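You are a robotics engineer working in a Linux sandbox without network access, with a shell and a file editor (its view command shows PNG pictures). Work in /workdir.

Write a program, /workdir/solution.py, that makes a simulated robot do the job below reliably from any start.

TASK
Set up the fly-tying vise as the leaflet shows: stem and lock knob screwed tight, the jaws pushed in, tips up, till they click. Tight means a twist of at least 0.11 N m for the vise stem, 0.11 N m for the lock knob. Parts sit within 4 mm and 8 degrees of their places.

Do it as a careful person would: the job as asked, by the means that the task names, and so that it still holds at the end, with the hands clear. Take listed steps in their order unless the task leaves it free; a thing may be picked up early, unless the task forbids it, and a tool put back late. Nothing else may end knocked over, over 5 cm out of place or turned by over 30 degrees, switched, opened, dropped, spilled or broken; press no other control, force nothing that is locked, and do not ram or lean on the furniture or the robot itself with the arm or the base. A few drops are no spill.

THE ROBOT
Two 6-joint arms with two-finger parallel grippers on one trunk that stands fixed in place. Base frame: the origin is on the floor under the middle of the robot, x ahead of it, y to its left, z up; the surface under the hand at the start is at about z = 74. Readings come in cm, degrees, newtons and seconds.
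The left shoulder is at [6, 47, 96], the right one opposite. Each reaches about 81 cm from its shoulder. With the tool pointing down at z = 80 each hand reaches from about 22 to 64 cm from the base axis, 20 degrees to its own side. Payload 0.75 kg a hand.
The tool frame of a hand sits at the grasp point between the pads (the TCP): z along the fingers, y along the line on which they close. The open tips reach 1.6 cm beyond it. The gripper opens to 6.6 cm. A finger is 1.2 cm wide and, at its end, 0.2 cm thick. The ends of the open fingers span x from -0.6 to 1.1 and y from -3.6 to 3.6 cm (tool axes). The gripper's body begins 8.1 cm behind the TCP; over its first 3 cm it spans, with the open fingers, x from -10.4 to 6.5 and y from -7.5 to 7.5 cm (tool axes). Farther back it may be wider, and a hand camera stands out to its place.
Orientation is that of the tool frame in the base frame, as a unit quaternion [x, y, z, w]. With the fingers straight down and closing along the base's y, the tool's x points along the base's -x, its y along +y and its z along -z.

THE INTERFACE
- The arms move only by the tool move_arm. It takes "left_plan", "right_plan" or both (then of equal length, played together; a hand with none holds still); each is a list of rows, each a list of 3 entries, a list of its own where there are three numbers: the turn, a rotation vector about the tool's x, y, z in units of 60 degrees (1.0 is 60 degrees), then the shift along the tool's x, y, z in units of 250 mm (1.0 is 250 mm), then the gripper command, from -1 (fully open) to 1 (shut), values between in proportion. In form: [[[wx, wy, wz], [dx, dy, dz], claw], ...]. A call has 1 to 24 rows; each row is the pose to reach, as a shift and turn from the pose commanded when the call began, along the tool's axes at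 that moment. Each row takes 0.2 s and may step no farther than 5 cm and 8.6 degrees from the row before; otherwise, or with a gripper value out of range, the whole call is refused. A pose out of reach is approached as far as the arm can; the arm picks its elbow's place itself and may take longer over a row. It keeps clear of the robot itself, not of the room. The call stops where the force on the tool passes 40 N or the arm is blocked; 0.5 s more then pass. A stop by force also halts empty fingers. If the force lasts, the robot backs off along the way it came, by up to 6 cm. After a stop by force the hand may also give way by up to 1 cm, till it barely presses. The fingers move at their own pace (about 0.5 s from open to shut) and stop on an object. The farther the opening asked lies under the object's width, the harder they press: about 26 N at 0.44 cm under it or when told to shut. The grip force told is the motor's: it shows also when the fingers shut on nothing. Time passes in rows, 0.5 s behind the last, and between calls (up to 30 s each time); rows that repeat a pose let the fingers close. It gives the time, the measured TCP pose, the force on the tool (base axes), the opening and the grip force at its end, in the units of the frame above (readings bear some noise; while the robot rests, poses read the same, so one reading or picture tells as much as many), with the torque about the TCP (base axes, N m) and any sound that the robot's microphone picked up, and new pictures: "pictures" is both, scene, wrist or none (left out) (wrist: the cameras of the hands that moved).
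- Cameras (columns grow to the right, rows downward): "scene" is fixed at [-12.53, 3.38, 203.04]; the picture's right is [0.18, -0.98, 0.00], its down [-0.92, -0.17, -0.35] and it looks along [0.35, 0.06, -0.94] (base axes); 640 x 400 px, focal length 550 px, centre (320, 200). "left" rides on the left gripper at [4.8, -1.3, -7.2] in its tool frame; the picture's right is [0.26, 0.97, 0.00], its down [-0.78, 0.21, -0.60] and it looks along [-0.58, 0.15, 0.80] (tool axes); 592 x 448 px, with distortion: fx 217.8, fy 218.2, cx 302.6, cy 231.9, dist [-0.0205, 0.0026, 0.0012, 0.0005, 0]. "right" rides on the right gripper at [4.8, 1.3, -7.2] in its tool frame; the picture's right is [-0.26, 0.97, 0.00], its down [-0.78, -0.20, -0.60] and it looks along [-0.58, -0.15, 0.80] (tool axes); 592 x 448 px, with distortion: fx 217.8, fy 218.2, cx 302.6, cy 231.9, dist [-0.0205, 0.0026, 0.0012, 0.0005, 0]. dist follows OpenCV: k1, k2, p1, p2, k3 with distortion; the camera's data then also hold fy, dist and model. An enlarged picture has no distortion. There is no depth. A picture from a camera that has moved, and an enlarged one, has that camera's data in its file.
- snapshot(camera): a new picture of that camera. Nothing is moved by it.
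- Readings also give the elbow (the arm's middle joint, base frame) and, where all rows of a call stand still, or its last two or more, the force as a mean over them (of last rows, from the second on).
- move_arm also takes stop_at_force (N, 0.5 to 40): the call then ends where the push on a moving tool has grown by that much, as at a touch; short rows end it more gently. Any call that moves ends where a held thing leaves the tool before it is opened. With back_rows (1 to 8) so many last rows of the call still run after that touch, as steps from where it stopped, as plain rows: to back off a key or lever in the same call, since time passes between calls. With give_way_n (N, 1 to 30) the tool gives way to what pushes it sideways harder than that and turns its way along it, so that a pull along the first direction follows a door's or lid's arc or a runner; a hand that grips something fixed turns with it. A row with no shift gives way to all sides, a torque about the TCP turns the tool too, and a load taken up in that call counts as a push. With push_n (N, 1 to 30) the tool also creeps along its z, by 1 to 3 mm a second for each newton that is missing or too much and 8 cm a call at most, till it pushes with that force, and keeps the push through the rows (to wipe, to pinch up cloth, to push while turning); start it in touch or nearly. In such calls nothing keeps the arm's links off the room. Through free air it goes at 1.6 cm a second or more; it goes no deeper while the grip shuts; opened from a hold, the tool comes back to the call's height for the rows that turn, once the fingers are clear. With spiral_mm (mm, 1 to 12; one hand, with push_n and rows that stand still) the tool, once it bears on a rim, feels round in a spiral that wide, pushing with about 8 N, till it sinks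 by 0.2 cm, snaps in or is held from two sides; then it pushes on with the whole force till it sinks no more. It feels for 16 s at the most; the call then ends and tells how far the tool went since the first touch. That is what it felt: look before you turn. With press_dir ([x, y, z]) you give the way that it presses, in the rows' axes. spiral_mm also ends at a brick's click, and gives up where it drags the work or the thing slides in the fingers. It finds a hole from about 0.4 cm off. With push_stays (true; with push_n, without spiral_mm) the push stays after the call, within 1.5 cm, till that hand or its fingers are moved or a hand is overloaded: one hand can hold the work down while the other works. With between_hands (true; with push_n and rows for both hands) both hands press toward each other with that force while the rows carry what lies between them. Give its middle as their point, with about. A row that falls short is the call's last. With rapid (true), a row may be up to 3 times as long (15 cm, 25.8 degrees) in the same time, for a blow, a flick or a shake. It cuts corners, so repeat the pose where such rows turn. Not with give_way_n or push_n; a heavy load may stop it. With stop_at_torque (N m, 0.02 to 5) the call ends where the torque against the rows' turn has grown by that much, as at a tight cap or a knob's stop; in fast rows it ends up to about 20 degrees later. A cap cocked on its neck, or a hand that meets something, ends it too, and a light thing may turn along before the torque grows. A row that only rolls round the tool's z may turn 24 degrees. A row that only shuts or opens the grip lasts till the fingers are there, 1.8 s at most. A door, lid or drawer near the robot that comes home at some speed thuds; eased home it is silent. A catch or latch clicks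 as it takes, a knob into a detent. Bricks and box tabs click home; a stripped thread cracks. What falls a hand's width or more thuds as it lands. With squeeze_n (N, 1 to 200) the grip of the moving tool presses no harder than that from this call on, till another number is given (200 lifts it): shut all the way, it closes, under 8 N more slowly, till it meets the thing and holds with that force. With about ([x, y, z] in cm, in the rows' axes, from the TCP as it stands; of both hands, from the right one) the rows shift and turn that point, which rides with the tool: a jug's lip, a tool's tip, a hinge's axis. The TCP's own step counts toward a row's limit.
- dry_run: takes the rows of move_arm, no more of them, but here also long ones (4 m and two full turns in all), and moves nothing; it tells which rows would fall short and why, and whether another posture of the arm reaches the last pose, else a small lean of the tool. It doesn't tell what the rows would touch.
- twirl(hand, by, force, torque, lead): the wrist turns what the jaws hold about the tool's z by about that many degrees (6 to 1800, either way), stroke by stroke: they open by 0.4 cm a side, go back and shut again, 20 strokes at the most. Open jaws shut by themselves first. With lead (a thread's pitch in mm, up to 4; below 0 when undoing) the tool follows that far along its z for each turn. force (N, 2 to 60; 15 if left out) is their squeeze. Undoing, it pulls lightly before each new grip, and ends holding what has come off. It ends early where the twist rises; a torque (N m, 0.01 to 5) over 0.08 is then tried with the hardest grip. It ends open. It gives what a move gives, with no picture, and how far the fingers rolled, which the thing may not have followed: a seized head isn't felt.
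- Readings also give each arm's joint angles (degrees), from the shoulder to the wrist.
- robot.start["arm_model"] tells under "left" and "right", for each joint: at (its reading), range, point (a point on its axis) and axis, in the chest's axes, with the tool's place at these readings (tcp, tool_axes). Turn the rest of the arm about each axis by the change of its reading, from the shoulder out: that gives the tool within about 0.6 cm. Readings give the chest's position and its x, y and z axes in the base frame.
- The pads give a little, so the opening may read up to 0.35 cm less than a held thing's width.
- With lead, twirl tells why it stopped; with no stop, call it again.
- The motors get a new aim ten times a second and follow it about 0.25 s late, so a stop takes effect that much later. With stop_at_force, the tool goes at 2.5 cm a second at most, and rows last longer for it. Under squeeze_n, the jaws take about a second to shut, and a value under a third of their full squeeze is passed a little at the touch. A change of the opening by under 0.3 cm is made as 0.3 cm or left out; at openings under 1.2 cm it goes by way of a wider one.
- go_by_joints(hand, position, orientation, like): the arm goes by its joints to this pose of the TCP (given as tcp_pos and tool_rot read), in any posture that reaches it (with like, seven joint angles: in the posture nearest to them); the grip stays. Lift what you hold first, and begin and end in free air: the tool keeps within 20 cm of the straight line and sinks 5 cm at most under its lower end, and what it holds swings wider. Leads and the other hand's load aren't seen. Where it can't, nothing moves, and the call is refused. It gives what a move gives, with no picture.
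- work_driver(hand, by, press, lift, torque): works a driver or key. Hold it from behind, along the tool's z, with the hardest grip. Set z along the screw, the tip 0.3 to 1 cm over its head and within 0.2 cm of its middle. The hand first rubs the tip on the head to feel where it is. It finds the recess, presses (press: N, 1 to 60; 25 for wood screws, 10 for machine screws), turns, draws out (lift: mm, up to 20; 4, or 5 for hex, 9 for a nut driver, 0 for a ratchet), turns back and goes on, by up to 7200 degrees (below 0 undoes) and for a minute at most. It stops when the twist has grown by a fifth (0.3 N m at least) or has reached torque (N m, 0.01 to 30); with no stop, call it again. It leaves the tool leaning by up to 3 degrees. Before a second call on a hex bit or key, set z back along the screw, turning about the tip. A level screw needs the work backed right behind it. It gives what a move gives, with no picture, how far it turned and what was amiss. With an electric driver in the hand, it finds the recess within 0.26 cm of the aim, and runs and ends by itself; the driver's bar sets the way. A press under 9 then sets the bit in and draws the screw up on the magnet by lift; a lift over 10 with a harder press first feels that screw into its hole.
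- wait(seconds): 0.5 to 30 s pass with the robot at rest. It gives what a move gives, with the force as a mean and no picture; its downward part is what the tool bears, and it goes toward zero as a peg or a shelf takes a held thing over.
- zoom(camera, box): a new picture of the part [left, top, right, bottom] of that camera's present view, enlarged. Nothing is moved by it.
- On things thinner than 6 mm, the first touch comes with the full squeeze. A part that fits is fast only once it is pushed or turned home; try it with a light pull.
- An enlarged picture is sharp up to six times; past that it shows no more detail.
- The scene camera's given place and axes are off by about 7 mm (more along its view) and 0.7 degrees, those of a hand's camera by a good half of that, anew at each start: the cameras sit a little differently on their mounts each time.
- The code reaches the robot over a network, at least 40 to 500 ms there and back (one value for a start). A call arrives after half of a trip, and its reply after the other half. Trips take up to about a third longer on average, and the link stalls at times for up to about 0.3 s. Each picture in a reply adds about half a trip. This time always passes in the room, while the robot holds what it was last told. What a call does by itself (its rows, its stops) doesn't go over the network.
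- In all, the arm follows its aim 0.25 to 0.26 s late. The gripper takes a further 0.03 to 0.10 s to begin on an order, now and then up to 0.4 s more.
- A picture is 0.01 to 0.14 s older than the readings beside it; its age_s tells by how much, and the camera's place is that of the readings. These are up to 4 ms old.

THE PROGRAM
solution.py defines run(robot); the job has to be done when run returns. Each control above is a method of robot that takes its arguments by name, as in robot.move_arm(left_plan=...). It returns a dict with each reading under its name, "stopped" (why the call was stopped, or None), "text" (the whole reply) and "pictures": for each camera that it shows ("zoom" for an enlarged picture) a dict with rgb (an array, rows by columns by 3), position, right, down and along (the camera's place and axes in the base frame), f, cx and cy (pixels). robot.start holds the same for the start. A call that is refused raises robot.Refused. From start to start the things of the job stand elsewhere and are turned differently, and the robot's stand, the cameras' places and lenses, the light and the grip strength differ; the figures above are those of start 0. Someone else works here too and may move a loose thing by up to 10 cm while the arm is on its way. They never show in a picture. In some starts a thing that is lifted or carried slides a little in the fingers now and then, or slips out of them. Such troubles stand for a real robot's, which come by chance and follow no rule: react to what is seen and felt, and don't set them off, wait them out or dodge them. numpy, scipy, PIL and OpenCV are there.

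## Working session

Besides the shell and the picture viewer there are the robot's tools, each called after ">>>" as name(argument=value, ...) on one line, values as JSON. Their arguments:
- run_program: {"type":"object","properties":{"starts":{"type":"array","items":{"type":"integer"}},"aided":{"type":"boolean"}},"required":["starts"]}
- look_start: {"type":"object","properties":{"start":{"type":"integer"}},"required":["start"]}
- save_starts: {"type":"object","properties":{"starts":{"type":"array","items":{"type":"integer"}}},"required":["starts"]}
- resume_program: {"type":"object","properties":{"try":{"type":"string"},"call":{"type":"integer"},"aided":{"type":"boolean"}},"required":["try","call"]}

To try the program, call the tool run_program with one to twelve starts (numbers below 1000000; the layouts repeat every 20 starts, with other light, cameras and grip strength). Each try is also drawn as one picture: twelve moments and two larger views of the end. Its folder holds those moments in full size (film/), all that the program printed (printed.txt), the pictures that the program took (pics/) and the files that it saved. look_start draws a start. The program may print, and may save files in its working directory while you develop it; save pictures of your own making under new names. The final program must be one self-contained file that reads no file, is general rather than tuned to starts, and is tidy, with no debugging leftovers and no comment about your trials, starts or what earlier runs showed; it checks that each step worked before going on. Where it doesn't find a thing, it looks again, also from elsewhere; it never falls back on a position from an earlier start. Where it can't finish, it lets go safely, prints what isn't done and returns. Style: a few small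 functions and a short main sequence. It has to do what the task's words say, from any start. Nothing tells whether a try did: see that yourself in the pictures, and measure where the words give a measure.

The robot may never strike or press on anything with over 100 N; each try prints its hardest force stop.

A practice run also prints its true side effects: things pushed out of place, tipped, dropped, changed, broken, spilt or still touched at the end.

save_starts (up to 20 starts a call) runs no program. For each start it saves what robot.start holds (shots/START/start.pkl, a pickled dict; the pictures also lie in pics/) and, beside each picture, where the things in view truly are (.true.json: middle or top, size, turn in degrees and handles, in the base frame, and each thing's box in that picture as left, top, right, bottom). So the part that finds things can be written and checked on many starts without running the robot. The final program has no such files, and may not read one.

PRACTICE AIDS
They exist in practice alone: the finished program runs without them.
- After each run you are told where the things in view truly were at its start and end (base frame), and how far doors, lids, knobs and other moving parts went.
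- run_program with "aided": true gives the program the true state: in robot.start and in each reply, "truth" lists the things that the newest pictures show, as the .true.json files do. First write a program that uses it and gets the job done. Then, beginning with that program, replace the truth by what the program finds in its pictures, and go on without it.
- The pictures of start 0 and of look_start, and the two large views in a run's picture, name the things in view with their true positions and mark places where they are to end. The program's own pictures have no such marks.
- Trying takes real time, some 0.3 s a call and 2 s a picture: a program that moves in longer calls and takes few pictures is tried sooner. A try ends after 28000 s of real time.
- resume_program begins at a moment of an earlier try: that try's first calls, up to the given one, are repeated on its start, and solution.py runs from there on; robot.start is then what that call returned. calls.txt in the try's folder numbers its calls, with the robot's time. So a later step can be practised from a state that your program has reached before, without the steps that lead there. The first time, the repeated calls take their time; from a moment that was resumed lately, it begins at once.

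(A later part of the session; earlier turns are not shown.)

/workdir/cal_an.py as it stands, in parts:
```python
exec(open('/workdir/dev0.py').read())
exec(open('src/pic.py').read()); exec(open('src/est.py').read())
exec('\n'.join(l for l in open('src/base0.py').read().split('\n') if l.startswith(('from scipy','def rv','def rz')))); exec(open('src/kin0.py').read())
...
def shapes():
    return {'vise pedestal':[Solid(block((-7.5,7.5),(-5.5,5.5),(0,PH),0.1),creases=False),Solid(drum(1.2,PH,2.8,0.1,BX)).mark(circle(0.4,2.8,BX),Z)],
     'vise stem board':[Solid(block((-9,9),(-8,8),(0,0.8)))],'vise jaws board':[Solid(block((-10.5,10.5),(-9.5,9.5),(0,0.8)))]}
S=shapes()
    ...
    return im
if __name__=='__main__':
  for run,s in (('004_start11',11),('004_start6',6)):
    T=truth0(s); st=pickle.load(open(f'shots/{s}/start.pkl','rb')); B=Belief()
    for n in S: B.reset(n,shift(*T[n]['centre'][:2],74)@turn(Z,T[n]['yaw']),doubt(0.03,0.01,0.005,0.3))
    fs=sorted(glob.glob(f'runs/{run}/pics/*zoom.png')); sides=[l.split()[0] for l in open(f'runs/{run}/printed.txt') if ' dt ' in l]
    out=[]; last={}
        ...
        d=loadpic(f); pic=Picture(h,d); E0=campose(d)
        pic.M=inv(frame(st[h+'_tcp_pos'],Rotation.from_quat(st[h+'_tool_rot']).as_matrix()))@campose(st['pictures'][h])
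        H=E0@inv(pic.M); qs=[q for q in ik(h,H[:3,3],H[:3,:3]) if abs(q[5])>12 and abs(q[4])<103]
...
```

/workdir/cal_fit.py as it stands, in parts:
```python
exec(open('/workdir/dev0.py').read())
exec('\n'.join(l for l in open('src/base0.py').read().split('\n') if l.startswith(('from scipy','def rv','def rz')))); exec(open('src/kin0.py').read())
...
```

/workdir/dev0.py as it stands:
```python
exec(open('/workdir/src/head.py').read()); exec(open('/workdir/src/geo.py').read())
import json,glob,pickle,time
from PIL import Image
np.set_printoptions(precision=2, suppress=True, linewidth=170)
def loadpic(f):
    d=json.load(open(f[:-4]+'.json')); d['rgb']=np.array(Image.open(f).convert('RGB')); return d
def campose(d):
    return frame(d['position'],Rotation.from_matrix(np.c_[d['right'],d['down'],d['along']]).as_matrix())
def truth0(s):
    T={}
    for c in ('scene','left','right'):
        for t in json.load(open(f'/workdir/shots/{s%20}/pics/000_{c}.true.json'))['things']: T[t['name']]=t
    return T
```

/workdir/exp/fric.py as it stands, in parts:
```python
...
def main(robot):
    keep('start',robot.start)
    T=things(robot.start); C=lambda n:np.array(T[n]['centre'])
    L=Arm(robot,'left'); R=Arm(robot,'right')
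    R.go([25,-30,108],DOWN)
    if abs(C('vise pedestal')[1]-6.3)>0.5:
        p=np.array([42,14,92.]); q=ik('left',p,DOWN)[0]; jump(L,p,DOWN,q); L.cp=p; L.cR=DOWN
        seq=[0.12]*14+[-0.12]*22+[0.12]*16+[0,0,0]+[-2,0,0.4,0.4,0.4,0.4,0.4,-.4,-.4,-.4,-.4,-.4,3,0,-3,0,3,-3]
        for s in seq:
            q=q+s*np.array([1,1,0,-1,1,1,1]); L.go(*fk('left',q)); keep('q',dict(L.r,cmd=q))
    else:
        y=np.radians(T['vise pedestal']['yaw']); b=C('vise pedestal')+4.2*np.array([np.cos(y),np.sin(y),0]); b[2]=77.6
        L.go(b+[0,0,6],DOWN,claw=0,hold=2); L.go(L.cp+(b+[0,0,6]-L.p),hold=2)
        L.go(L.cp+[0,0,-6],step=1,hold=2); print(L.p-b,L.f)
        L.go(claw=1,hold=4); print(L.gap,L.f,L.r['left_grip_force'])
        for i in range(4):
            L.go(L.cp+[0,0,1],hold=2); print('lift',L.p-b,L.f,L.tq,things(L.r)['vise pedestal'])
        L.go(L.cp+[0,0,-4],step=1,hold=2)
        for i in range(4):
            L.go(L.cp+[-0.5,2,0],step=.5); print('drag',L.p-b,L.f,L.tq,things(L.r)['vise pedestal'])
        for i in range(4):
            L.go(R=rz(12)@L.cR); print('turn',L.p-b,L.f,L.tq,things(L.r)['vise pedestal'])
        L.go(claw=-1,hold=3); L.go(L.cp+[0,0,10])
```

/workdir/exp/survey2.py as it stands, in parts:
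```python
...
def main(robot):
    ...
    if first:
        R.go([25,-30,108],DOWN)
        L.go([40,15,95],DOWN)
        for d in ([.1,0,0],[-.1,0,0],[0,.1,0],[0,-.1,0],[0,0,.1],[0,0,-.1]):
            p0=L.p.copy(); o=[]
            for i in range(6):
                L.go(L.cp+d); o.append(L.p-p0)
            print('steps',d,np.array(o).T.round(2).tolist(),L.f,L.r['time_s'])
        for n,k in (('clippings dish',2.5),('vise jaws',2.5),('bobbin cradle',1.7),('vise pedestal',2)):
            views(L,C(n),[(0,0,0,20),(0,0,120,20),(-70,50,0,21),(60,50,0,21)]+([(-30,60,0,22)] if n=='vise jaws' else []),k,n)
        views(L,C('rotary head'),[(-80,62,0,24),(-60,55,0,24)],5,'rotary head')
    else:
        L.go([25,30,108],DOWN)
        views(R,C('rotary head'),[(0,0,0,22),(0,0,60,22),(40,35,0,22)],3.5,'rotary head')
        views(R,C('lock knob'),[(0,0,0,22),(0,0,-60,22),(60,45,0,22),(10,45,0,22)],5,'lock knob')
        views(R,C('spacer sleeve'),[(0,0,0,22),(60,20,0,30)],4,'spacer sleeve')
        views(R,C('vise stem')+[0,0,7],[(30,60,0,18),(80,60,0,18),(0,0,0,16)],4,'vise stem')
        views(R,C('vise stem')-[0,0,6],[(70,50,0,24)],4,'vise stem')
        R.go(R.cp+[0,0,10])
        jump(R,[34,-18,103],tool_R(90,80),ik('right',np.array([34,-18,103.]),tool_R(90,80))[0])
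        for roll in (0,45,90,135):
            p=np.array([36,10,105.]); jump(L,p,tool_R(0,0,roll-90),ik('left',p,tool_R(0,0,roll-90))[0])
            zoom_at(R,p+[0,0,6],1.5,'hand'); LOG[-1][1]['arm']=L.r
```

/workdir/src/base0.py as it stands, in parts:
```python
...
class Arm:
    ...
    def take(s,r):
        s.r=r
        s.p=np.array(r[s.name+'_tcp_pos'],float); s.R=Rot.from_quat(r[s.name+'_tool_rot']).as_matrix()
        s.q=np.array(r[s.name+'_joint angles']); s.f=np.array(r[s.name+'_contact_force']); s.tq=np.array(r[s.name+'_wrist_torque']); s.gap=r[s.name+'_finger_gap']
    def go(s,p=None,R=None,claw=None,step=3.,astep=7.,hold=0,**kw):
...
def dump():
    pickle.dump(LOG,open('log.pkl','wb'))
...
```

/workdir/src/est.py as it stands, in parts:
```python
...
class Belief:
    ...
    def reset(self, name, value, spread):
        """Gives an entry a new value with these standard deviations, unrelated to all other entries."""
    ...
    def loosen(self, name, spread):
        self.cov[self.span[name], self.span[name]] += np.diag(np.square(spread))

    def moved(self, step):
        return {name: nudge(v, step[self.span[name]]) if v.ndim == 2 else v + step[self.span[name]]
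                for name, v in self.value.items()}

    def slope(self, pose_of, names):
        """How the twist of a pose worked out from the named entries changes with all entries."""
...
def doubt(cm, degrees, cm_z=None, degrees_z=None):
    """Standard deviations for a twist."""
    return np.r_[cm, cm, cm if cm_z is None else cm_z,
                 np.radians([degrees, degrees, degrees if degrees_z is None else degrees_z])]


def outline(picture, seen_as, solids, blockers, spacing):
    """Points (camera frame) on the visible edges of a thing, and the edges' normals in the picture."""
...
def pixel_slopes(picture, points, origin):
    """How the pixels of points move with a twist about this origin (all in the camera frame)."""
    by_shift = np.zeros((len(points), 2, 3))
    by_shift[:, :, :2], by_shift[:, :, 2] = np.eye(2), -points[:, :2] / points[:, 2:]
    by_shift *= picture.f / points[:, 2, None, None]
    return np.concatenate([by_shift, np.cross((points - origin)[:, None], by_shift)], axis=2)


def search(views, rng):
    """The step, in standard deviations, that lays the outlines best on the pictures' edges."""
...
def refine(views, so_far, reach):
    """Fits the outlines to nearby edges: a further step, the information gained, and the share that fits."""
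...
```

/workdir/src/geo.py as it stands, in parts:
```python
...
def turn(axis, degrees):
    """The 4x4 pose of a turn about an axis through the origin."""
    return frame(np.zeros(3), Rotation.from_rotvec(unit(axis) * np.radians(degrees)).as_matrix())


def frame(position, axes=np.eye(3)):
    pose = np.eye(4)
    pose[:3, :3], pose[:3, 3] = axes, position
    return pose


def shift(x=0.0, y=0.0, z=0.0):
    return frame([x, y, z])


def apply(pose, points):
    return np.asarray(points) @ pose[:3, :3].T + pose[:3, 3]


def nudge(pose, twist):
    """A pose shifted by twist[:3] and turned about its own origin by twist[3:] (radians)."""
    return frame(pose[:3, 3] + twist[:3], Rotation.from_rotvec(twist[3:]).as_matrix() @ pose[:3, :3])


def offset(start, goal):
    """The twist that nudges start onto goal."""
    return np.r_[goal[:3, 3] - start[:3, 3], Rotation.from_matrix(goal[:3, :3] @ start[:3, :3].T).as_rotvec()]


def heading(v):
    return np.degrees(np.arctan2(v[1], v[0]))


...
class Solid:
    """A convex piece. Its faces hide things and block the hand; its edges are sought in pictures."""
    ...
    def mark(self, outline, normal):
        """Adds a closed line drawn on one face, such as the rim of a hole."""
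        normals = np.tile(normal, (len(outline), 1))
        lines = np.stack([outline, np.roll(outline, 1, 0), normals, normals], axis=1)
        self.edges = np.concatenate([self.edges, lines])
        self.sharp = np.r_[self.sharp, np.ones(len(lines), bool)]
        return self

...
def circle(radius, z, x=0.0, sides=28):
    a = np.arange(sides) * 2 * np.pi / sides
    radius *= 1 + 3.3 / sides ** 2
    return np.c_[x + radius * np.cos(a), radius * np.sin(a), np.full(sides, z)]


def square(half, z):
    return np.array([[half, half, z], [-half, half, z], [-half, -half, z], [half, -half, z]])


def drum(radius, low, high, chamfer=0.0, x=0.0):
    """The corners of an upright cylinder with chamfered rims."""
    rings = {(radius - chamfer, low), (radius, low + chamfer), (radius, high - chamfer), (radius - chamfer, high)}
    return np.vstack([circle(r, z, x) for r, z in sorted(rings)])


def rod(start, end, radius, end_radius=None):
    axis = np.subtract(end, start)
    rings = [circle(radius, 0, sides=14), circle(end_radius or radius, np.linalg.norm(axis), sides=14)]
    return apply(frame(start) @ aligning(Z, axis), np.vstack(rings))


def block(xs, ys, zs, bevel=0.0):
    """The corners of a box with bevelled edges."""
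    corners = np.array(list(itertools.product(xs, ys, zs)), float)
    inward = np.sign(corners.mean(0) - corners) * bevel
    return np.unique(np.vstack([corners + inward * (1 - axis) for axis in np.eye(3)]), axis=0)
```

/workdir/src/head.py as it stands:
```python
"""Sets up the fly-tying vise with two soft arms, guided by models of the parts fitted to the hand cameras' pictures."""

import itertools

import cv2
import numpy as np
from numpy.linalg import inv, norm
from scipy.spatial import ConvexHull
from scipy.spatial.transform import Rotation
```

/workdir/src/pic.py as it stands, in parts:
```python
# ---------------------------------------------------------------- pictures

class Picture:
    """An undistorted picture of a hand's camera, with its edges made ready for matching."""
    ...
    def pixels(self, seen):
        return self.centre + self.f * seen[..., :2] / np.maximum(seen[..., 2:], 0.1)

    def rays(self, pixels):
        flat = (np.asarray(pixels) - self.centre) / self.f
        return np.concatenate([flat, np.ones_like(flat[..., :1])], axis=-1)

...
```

```bash
cd /workdir
cat > src/kin.py <<'E'
# ---------------------------------------------------------------- the arms' kinematics

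UPPER_ARM, FOREARM, HAND, ELBOW_SET = 30.594, 30.0, 20.0, 11.31
HANDED = {"left": -1, "right": 1}
LOWEST, HIGHEST = np.array([-170, -100, 14, -170, -100, -170]), np.array([170, 68, 170, 170, 121, 170])


def spin(axis, degrees):
    """Turn matrices about the y (1) or z (2) axis for any array of angles."""
    cos, sin = np.cos(np.radians(degrees)), np.sin(np.radians(degrees))
    a, b = (axis + 1) % 3, (axis + 2) % 3
    matrix = np.zeros(np.shape(cos) + (3, 3))
    matrix[..., axis, axis], matrix[..., a, a], matrix[..., b, b] = 1, cos, cos
    matrix[..., a, b], matrix[..., b, a] = -sin, sin
    return matrix


def shoulder(side):
    return np.array([6.0, -47.0 * HANDED[side], 96.0])


def hand_pose(side, joints):
    """The tool poses for joint angles (..., 6)."""
    q, sign = np.moveaxis(joints, -1, 0), HANDED[side]
    waist = spin(2, sign * q[0])
    upper, fore = waist @ spin(1, q[1] + ELBOW_SET), waist @ spin(1, q[1] + q[2])
    pose = np.zeros(np.shape(q[0]) + (4, 4))
    pose[..., :3, :3], pose[..., 3, 3] = fore @ spin(2, sign * q[3]) @ spin(1, q[4]) @ spin(2, sign * q[5]), 1
    pose[..., :3, 3] = shoulder(side) + UPPER_ARM * upper[..., 2] + FOREARM * fore[..., 2] + HAND * pose[..., :3, 2]
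    return pose


def joint_angles(side, poses, wrist):
    """The joint angles for tool poses (..., 4, 4), with the wrist bent down (1) or up (-1)."""
    sign, out = HANDED[side], np.moveaxis(poses[..., :3, 3] - HAND * poses[..., :3, 2] - shoulder(side), -1, 0)
    span, pitch = norm(out, axis=0), np.degrees(np.arctan2(np.hypot(out[0], out[1]), out[2]))
    at_shoulder, at_wrist = [np.degrees(np.arccos(np.clip((a * a + span ** 2 - b * b) / (2 * a * span), -1, 1)))
                             for a, b in ((UPPER_ARM, FOREARM), (FOREARM, UPPER_ARM))]
    rest = np.swapaxes(spin(2, heading(out)) @ spin(1, pitch + at_wrist), -1, -2) @ poses[..., :3, :3]
    return np.stack([sign * heading(out), pitch - at_shoulder - ELBOW_SET, at_shoulder + at_wrist + ELBOW_SET,
                     sign * heading([wrist * rest[..., 0, 2], wrist * rest[..., 1, 2]]),
                     wrist * np.degrees(np.arccos(np.clip(rest[..., 2, 2], -1, 1))),
                     sign * heading([-wrist * rest[..., 2, 0], wrist * rest[..., 2, 1]])], axis=-1)


def leverage(side, joints):
    """How far the hand's weight sinks for a turn of each joint, in half metres a radian."""
    poses = hand_pose(side, joints[..., None, :] + np.vstack([np.zeros(6), np.eye(6) * 0.1]))
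    heights = poses[..., 2, 3] - 11 * poses[..., 2, 2]
    return (heights[..., :1] - heights[..., 1:]) / np.radians(0.1) / 50


E
cat > src/world.py <<'E'
class World(Belief):
    """The poses of all things and the errors of both arms, kept up to date from pictures."""

    def __init__(self):
        super().__init__()
        self.parent, self.joints, self.shapes = {}, {}, dict(SHAPES)
        self.rng = np.random.default_rng(0)

    def add_hand(self, side, mount):
        self.reset(side + " errors", np.zeros(12), [1.5, 2.0, 2.0, 3.5, 2.5, 3.0, 0, 0.5, 0.7, 2.0, 2.0, 0])
        self.reset(side + " camera", mount, doubt(0.3, 0.5))
        self.parent[side + " camera"] = side

    def hand_read(self, side, joints, gap):
        """Takes a new reading; what the error model misses is allowed to change with the distance moved."""
        keep = np.exp(-np.abs(joints - self.joints.get(side, np.inf)).max() / 25)
        if side not in self.span:
            self.reset(side, np.zeros(6), np.zeros(6))
        self.value[side] = self.value[side] * keep
        self.cov[self.span[side]] *= keep
        self.cov[:, self.span[side]] *= keep
        self.loosen(side, doubt(0.12, 0.25) * np.sqrt(1 - keep ** 2))
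        self.joints[side], self.shapes[side] = joints, hand_shape(side, round(gap, 2))

    def joint_errors(self, side, joints, value=None):
        errors = (value or self.value)[side + " errors"]
        return errors[:6] + errors[6:] * leverage(side, joints)

    def pose(self, name, value=None):
        value = value or self.value
        if name in self.joints:
            joints = self.joints[name]
            return nudge(hand_pose(name, joints + self.joint_errors(name, joints, value)), value[name])
        return self.pose(self.parent[name], value) @ value[name] if self.parent[name] else value[name]

    def chain(self, name):
        """The entries that a pose depends on."""
        if name in self.joints:
            return {name, name + " errors"}
        return {name} | (self.chain(self.parent[name]) if self.parent[name] else set())

    def put(self, name, pose, spread, parent=None):
        """Says where a thing is (base frame) and what it moves with from now on."""
        self.reset(name, inv(self.pose(parent)) @ pose if parent else pose, spread)
        self.parent[name] = parent

    def things(self):
        return [name for name in self.shapes if name in self.parent or name in self.joints]

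    def scenery(self, side, value=None):
        eye = inv(self.pose(side + " camera", value))
        return {name: (eye @ self.pose(name, value), self.shapes[name]) for name in self.things()}

    def view(self, picture, name, value, slope, spacing=5):
        """A thing's outline in a picture: pixels, normals, their slopes by the filter's entries, and depths."""
        scenery = self.scenery(picture.side, value)
        seen_as, solids = scenery[name]
        points, normals = outline(picture, seen_as, [s for s in solids if s.paint], scenery.values(), spacing)
        return picture, picture.pixels(points), normals, pixel_slopes(picture, points, seen_as[:3, 3]) @ slope, points[:, 2]

    def fit(self, pictures, name, least=0.55):
        """Fits a thing to pictures of the present pose. Gives the share of its outline found, None if out of view."""
        root = self.root()
        slopes = [self.slope(lambda v: inv(self.pose(p.side + " camera", v)) @ self.pose(name, v),
                             self.chain(name) | self.chain(p.side + " camera")) @ root for p in pictures]
        steps, share = np.zeros(len(root)), None
        for reach in (None, 7, 4, 3):
            views = [self.view(p, name, self.moved(root @ steps), s) for p, s in zip(pictures, slopes)]
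            views = [v for v in views if len(v[1]) >= 12]
            if not views:
                return None
            if reach is None:
                steps = search(views, self.rng)
            else:
                step, information, share = refine(views, steps, reach)
                steps = steps + step
        if share >= least:
            self.value, self.cov = self.moved(root @ steps), root @ inv(information) @ root.T
        return share


E
cat > shapes_dev.py <<'E'
import functools
D=dict(ph=1.7,pl=0.1,pb=0.1,br=1.3,bc=0.15,bh=0.4,
 sk0=1.0,sk1=3.2,skr=1.05,ssr=0.6,ss1=14.2,sq=0.4,sq1=16.4,st=0.29,hr=1.35,
 dr=1.2,db=0.7,dx=5.3,dh=1.4,di=2.9,dw=0.5,dah=1.0,df=0.3,
 vb=0.65,vc=0.05,
 cr=1.15,ch=2.0,cb=0.7,cz=1.2,cx=11.0,cr2=0.2,cx2=12.9,cz2=3.8,cy=0.9,cz3=4.7,cx3=12.9,
 hb=1.1,hn=3.5,hnw=1.0,hh=0.45,hs=0.45,hur=0.8,hux=-2.1,hcx=-2.7,hcy=-3.5,hcr=0.25,hhx=-4.4,hhr=0.45,hcz=1.1,
 kr=1.17,kn=0.8,kz=0.5,kh=0.33,
 js=0.4,jx0=2.2,jx1=5.8,jw=0.8,jz0=-0.9,jz1=0.9,jl0=2.8,jl1=5.4,jlw=0.3,jlz=1.2,jlz1=1.2,jtw=0.55,jt0=-0.6,jt1=0.6,jtz=1.9,jte=0.12,jtz0=1.6,jmx=7.5,jmz=0.2,jmw=0.4,
 fx0=-0.25,fx1=0.72,fy=0.0,ft=0.2,fbx0=-2.1,fbx1=2.4,fby=0.6,fbt=2.6,fbxo=2.4,
 lx=19.0,lt=0.3,lz=0.2,bt=0.8,bt2=0.8)
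def make(D):
    d=type('D',(),D)
    S={}
    S['pedestal']=[Solid(block((-3.5,11.5),(-5.5,5.5),(d.pl,d.ph),d.pb),'green',False),Solid(drum(d.br,d.ph-0.2,2.8,d.bc),'steel').mark(circle(d.bh,2.8),Z)]
    S['stem']=[Solid(drum(0.39,0,d.sk0,0.07),'steel',False),Solid(drum(d.skr,d.sk0,d.sk1),'steel'),Solid(drum(d.ssr,d.sk1,d.ss1),'steel'),
               Solid(block((-d.sq,d.sq),(-d.sq,d.sq),(d.ss1,d.sq1)),'steel'),Solid(drum(d.st,d.sq1-0.1,17.6,0.07),'steel',False)]
    S['dish']=[Solid(drum(d.dr,0,2),'white').mark(circle(d.db,2),Z).mark(circle(d.db,0),-Z),Solid(drum(3.2,0,d.dh,0,d.dx),'white').mark(circle(d.di,d.dh,d.dx),Z),
               Solid(block((1,2.2),(-d.dw,d.dw),(0,d.dah)),'white')]
    S['sleeve']=[Solid(drum(0.9,0,6.5,d.vc),'brass',False).mark(circle(d.vb,6.5),Z).mark(circle(d.vb,0),-Z)]
    S['cradle']=[Solid(drum(d.cr,0,d.ch,0.05),'black',False).mark(circle(d.cb,d.ch),Z).mark(circle(d.cb,0),-Z),Solid(rod((1.1,0,d.cz),(d.cx,0,d.cz),d.cr2),'steel',False),
                 Solid(rod((d.cx,0,d.cz),(d.cx2,0,d.cz2),d.cr2),'steel',False)]+[Solid(rod((d.cx2,0,d.cz2),(d.cx3,s*d.cy,d.cz3),0.17),'steel',False) for s in (1,-1)]
    along=shift(z=1.1)@turn(Y,90)
    S['head']=[Solid(block((-d.hb,d.hb),(-d.hb,d.hb),(0,2.2)),'blue').mark(square(d.hh,2.2),Z).mark(square(d.hh,0),-Z),
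               Solid(block((d.hb,d.hn),(-d.hnw,d.hnw),(1.1-d.hnw,1.1+d.hnw)),'blue').mark(apply(along,square(d.hs,d.hn)),X),
               Solid(apply(along,drum(d.hur,d.hux,-1.0,0.08)),'brass',False),Solid(rod((d.hcx,0,1.1),(d.hcx,d.hcy,d.hcz),d.hcr),'steel',False),
               Solid(rod((d.hcx-0.1,d.hcy,d.hcz),(d.hhx,d.hcy,d.hcz),d.hhr),'black',False)]
    S['knob']=[Solid(drum(d.kr,d.kz,1.5,0.08),'brass',False).mark(circle(d.kh,1.5),Z),Solid(drum(d.kn,0,d.kz),'brass').mark(circle(d.kh,0),-Z)]
    S['jaws']=[Solid(block((d.jx0,d.jx1),(-d.jw,d.jw),(d.jz0,d.jz1),0.08),'black',False),Solid(block((0,d.jx0),(-d.js,d.js),(-d.js,d.js)),'steel'),
               Solid([(x,s*d.jlw,z) for s in (1,-1) for x,z in ((d.jl0,d.jz1),(d.jl1,d.jz1),(d.jl0,d.jlz),(d.jl1,d.jlz1))],'brass'),
               Solid([(x,s*y,z) for s in (1,-1) for x,y,z in ((d.jx1,d.jtw,d.jt0),(d.jx1,d.jtw,d.jt1),(9.2,d.jte,d.jtz),(9.2,d.jte,d.jtz0),(d.jmx,d.jmw,d.jmz))],'steel',False)]
    S['stem board']=[Solid(block((-9,9),(-8,8),(0,d.bt)),'brown'),Solid(apply(shift(5,4),drum(d.hr,d.bt,2.0)),'brown')]
    S['jaws board']=[Solid(block((-10.5,10.5),(-9.5,9.5),(0,d.bt2)),'brown')]
    S['leaflet']=[Solid([(x,y,z) for y in (21,-21) for x,z in ((0,d.lz),(d.lt,0),(d.lx,26.5),(d.lx+d.lt,26.3))],'white',False)]
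    return S
def make_hand(D,side,gap):
    d=type('D',(),D); out=[]
    for s in (1,-1):
        flip=lambda p:(np.array(p)+[0,gap/2,0])*[1,s,1]
        out.append(Solid(flip([(d.fx0,d.fy,1.6),(d.fx1,d.fy,1.6),(d.fx0,d.fy+d.ft,1.6),(d.fx1,d.fy+d.ft,1.6),(d.fbx0,d.fby,-4.5),(d.fbx1,d.fby,-4.5),(d.fbx0,d.fbt,-4.5),(d.fbxo,d.fbt,-4.5)]),'black',False))
        out.append(Solid(flip(block((-2.7,3.1),(d.fby-0.05,3.3),(-8.2,-4.0),0.5))))
    return out
SHAPES=make(D)
@functools.lru_cache(64)
def hand_shape(side,gap): return make_hand(D,side,gap)
E
cat > dimfit.py <<'E'
exec(open('/workdir/dev0.py').read())
for f in ('src/kin.py','src/pic.py','src/est.py','shapes_dev.py','src/world.py'): exec(open('/workdir/'+f).read())
import os,sys
from scipy.spatial import cKDTree
if os.path.exists('v/dims.json'): D.update(json.load(open('v/dims.json')))
NAMES={'vise pedestal':'pedestal','clippings dish':'dish','spacer sleeve':'sleeve','bobbin cradle':'cradle','rotary head':'head','vise stem':'stem','lock knob':'knob','vise jaws':'jaws','leaflet':'leaflet','vise stem board':'stem board','vise jaws board':'jaws board'}
def init_pose(n,t,s):
    c=shift(*t['centre']); y=turn(Z,t['yaw'])
    if n=='pedestal': return c@y@turn(Z,180)@shift(-4,0,-1.4)
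    if n=='dish': return c@y@turn(Z,180)@shift(-3.65,0,-1)
    if n=='sleeve': return c@shift(z=-3.25)
    if n=='cradle': return c@y@turn(Y,-t['tilt'])@turn(Z,180)@shift(-6,0,-2.4)
    if n=='head': return c@y@shift(0.45,1.45,-1.1)
    if n=='stem': return c@y@shift(z=-8.8)
    if n=='knob': return c@(turn(Z,t['yaw'])@turn(X,90) if t['tilt']>45 else np.eye(4))@shift(z=-0.75)
    if n=='jaws': return c@y@shift(-4.6,0,-0.5)
    if n=='leaflet': return c@y@turn(Z,90)@shift(-9.65,0,-13.3)
    return shift(*t['centre'][:2],74)@y
def Hof(r,h): return frame(r[h+'_tcp_pos'],Rotation.from_quat(r[h+'_tool_rot']).as_matrix())
def dataset(run,s):
    st=pickle.load(open(f'shots/{s}/start.pkl','rb')); M={h:inv(Hof(st,h))@campose(st['pictures'][h]) for h in HANDED}; out=[]
    if os.path.exists(f'runs/{run}/log.pkl'):
        for tag,r in pickle.load(open(f'runs/{run}/log.pkl','rb'))[1:]:
            if tag=='hand': continue
            d=r['pictures']['zoom']; a=r['arm']; h=min(HANDED,key=lambda h:norm(Hof(a,h)[:3,3]-d['position']))
            out.append((h,joint_angles(h,Hof(a,h),np.sign(a[h+'_joint angles'][5])),a[h+'_finger_gap'],d))
    else:
        fs=sorted(glob.glob(f'runs/{run}/pics/*zoom.png')); sides=[l.split()[0] for l in open(f'runs/{run}/printed.txt') if ' dt ' in l]
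        for f,h in list(zip(fs,sides))[::3]:
            d=loadpic(f); H=campose(d)@inv(M[h]); q=joint_angles(h,H,1)
            if abs(q[3])>103: q=joint_angles(h,H,-1)
            out.append((h,q,6.6,d))
    return M,out
KEYS=list(D)
def verts(solids): return np.concatenate([s.edges[:,:2].reshape(-1,3) for s in solids if s.paint])
@functools.lru_cache(None)
def dim_fields(name,gap):
    mk=(lambda DD:make_hand(DD,name,gap)) if name in HANDED else (lambda DD:make(DD)[name])
    S0=[s for s in mk(D) if s.paint]; F=[]
    for k in KEYS:
        S1=[s for s in (mk({**D,k:D[k]+0.004}) if name in HANDED else PERT[k][name]) if s.paint]; f=[]
        for a,b in zip(S0,S1):
            va,vb=verts([a]),verts([b]); f.append((vb[cKDTree(vb).query(va)[1]]-va)/0.004)
        F.append(np.concatenate(f))
    F=np.stack(F,-1); F[np.abs(F)>3]=0
    return verts(S0).reshape(-1,2,3),F.reshape(-1,2,3,len(KEYS))
class DW(World):
    """dims enter linearly: the outline is shifted by the field"""
    def fit(self,pictures,name,least=0.55):
        self.R=self.root()[self.span['dims']]; return super().fit(pictures,name,least)
    def view(self,picture,name,value,slope,spacing=5):
        p,u,n,s,z=super().view(picture,name,value,slope,spacing)
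        if len(u)==0: return p,u,n,s,z
        rel=self.scenery(picture.side,value)[name][0]; P=p.rays(u)*z[:,None]; Lc=apply(inv(rel),P)
        E,F=dim_fields(name,self.gap[name] if name in HANDED else 0); a=E[:,0]; d=E[:,1]-a
        t=np.clip(((Lc[:,None]-a)*d).sum(2)/((d*d).sum(1)+1e-12),0,1); i=norm(a+t[...,None]*d-Lc[:,None],axis=2).argmin(1); t=t[np.arange(len(i)),i][:,None,None]
        f=pixel_slopes(p,P,rel[:3,3])[:,:,:3]@rel[:3,:3]@(F[i,0]*(1-t)+F[i,1]*t)
        return p,u+f@value['dims'],n,(s+f@self.R if s.shape[2]==self.R.shape[1] else s),z
def draw(W,pic,k=2):
    im=cv2.resize(pic.rgb,None,fx=k,fy=k,interpolation=cv2.INTER_CUBIC)
    for n in W.things():
        for u in W.view(pic,n,W.value,np.zeros((6,1)),3)[1]: cv2.circle(im,tuple(int(x) for x in np.round((u+0.5)*k-0.5)),1,(255,0,0),-1)
    return im
if __name__=='__main__':
    SHAPES=make(D); PERT={k:make({**D,k:D[k]+0.004}) for k in KEYS}
    sd=float(sys.argv[1]); dv=np.zeros(len(KEYS)); dc=np.diag([(sd*(5 if k in('lx','fby','fbt','fbx0','fbx1','fbxo','cx','cx2','cx3','cz2','ss1','sk1') else 1))**2 for k in KEYS])
    for s,runs in ((11,['004_start11','005_start11']),(12,['005_start12']),(6,['004_start6','003_start6'])):
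        W=DW(); W.gap={}; T=truth0(s); W.reset('dims',dv,np.zeros(len(KEYS))); W.cov[:]=dc
        for tn,n in NAMES.items():
            flat=doubt(0.05,0.01,0.003,0.4)
            W.put(n,init_pose(n,T[tn],s),flat if n in('pedestal','stem board','jaws board') else doubt(0.4,0.01,0.003,.5) if n=='leaflet' else doubt(0.2,3,0.15,2) if n in('cradle','knob') else doubt(0.15,0.05,0.1 if n=='jaws' else 0.01,1))
        for run in runs:
            M,data=dataset(run,s)
            for k,(h,q,gap,d) in enumerate(data):
                if h+' camera' not in W.span: W.add_hand(h,M[h])
                for o in HANDED:
                    if o!=h: W.joints.pop(o,None)
                W.hand_read(h,q,gap); W.gap[h]=round(gap,2); pic=Picture(h,d)
                order=[h,'pedestal','stem board','jaws board','leaflet']+([] if pic.f<300 else ['stem','dish','head','sleeve','knob','cradle','jaws'])
                res={n:W.fit([pic],n,0.45) for n in order}
                if pic.f>300:
                    Image.fromarray(draw(W,pic)).save(f'v/o_{run}_{k:02d}.png')
                if len(sys.argv)>2: print(run,k,h,int(pic.f),' '.join('%s %.2f'%(n,r) for n,r in res.items() if r is not None),W.value[h][:3],np.degrees(W.value[h][3:]))
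        dv=W.value['dims']; dc=W.cov[W.span['dims'],W.span['dims']].copy()
        for h in HANDED:
            if h+' camera' in W.span: print(s,h,W.value[h+' errors'],offset(M[h],W.value[h+' camera'])*[1,1,1,57,57,57])
    new={k:round(D[k]+dv[i],3) for i,k in enumerate(KEYS)}
    print(' '.join('%s=%.2f(%+.2f,%.0f)'%(k,new[k],dv[i],100*dc[i,i]**.5) for i,k in enumerate(KEYS)))
    json.dump(new,open('v/dims.json','w'))
E
rm -f v/dims.json; time timeout 550 python3 dimfit.py 0.12; ls v/o_* | tr '\n' ' '
```

```text
11 left [ 0.05  0.31 -0.4   0.21  0.14  0.43 -0.   -0.15  0.04  2.71  1.3  -0.  ] [-0.19 -0.09 -0.14 -0.27  0.28  0.11]
11 right [ 0.69  0.68 -0.5  -2.26  0.35  0.78  0.   -0.24 -0.01 -0.17  0.16 -0.  ] [-0.22 -0.23  0.18 -0.02  0.04 -0.04]
12 right [-0.33 -0.45  0.47  0.64  1.73  4.13 -0.   -0.4  -0.18  1.31  3.28  0.  ] [ 0.34 -0.37 -0.55 -0.22  0.14 -1.06]
6 left [-0.44 -0.24  0.13  1.98 -0.78  4.75  0.   -0.01  0.16  1.48 -0.59 -0.  ] [ 0.25 -0.13  0.01  0.36 -0.03  0.44]
6 right [-1.93 -2.71  1.23  6.82 -1.86  2.1  -0.    1.1   1.09  0.86 -4.51 -0.  ] [ 0.4   0.42 -0.41 -0.17 -0.02  0.18]
ph=1.63(-0.07,1) pl=0.04(-0.06,1) pb=0.32(+0.22,1) br=1.38(+0.08,0) bc=0.12(-0.03,0) bh=0.39(-0.01,1) sk0=0.93(-0.07,1) sk1=2.95(-0.25,2) skr=1.03(-0.02,0) ssr=0.61(+0.01,0) ss1=14.48(+0.28,2) sq=0.41(+0.01,0) sq1=16.36(-0.04,2) st=0.27(-0.02,1) hr=1.37(+0.02,0) dr=1.10(-0.10,0) db=0.61(-0.09,0) dx=5.40(+0.10,0) dh=1.36(-0.04,0) di=2.90(+0.00,0) dw=0.59(+0.09,0) dah=0.90(-0.10,1) df=0.30(-0.00,12) vb=0.72(+0.07,0) vc=0.08(+0.03,1) cr=1.10(-0.05,1) ch=1.84(-0.16,2) cb=0.78(+0.08,1) cz=1.11(-0.09,2) cx=11.38(+0.38,4) cr2=0.09(-0.11,0) cx2=11.95(-0.95,3) cz2=2.48(-1.32,4) cy=0.88(-0.02,3) cz3=4.64(-0.06,4) cx3=12.53(-0.37,2) hb=1.10(-0.00,12) hn=3.50(+0.00,12) hnw=1.00(-0.00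,12) hh=0.45(+0.00,12) hs=0.45(+0.00,12) hur=0.80(-0.00,12) hux=-2.10(-0.00,12) hcx=-2.70(+0.00,8) hcy=-3.62(-0.12,10) hcr=0.00(-0.25,0) hhx=-4.45(-0.05,8) hhr=0.15(-0.30,1) hcz=1.48(+0.38,5) kr=1.18(+0.01,0) kn=0.79(-0.01,0) kz=0.51(+0.01,0) kh=0.30(-0.03,1) js=0.12(-0.28,1) jx0=1.98(-0.22,2) jx1=5.83(+0.03,2) jw=0.77(-0.03,1) jz0=-0.69(+0.20,2) jz1=0.80(-0.10,2) jl0=2.74(-0.06,3) jl1=5.28(-0.12,2) jlw=0.52(+0.22,0) jlz=1.30(+0.10,2) jlz1=0.96(-0.24,2) jtw=0.62(+0.08,1) jt0=-0.49(+0.11,3) jt1=0.78(+0.18,2) jtz=1.98(+0.08,3) jte=-0.07(-0.19,2) jtz0=1.64(+0.04,4) jmx=7.58(+0.08,7) jmz=0.50(+0.30,5) jmw=0.56(+0.16,2) fx0=-0.21(+0.04,2) fx1=0.80(+0.08,2) fy=0.03(+0.03,0) ft=0.15(-0.05,1) fbx0=-2.31(-0.21,2) fbx1=1.72(-0.68,12) fby=0.60(+0.00,1) fbt=2.67(+0.07,4) fbxo=2.10(-0.30,2) lx=14.62(-4.38,2) lt=0.73(+0.43,1) lz=0.47(+0.27,1) bt=0.70(-0.10,0) bt2=0.71(-0.09,0)
v/o_003_start6_00.png v/o_003_start6_01.png v/o_003_start6_02.png v/o_003_start6_03.png v/o_003_start6_04.png v/o_003_start6_05.png v/o_003_start6_06.png v/o_003_start6_07.png v/o_003_start6_08.png v/o_003_start6_09.png v/o_003_start6_10.png v/o_003_start6_11.png v/o_003_start6_12.png v/o_003_start6_13.png v/o_003_start6_14.png v/o_003_start6_15.png v/o_003_start6_16.png v/o_003_start6_17.png v/o_003_start6_19.png v/o_003_start6_20.png v/o_003_start6_21.png v/o_005_start11_06.png v/o_005_start11_08.png v/o_005_start11_10.png v/o_005_start11_12.png v/o_005_start11_14.png v/o_005_start11_16.png v/o_005_start11_18.png v/o_005_start11_20.png v/o_005_start11_22.png v/o_005_start11_24.png v/o_005_start11_26.png v/o_005_start11_28.png v/o_005_start11_30.png v/o_005_start11_32.png v/o_005_start11_34.png v/o_005_start12_06.png v/o_005_start12_08.png v/o_005_start12_10.png v/o_005_start12_12.png v/o_005_start12_14.png v/o_005_start12_16.png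 v/o_005_start12_18.png v/o_005_start12_20.png v/o_005_start12_22.png v/o_005_start12_24.png v/o_005_start12_26.png v/o_005_start12_28.png 
real	1m14.820s
user	2m6.254s
sys	0m0.373s
```

```bash
cd /workdir; ls; wc -l src/*.py *.py; ls runs
```

```text
cal_an.py
cal_fit.py
dev0.py
dimfit.py
exp
pics
runs
shapes_dev.py
sheet.py
shots
solution.py
src
start0
v
   59 src/base0.py
  122 src/est.py
  126 src/geo.py
   10 src/head.py
   52 src/kin.py
   22 src/kin0.py
   57 src/pic.py
   81 src/world.py
   58 cal_an.py
   36 cal_fit.py
   13 dev0.py
   89 dimfit.py
   45 shapes_dev.py
   14 sheet.py
  109 solution.py
  893 total
002_start6
003_start6
004_start11
004_start14
004_start6
005_start11
005_start12
006_start11
006_start6
```

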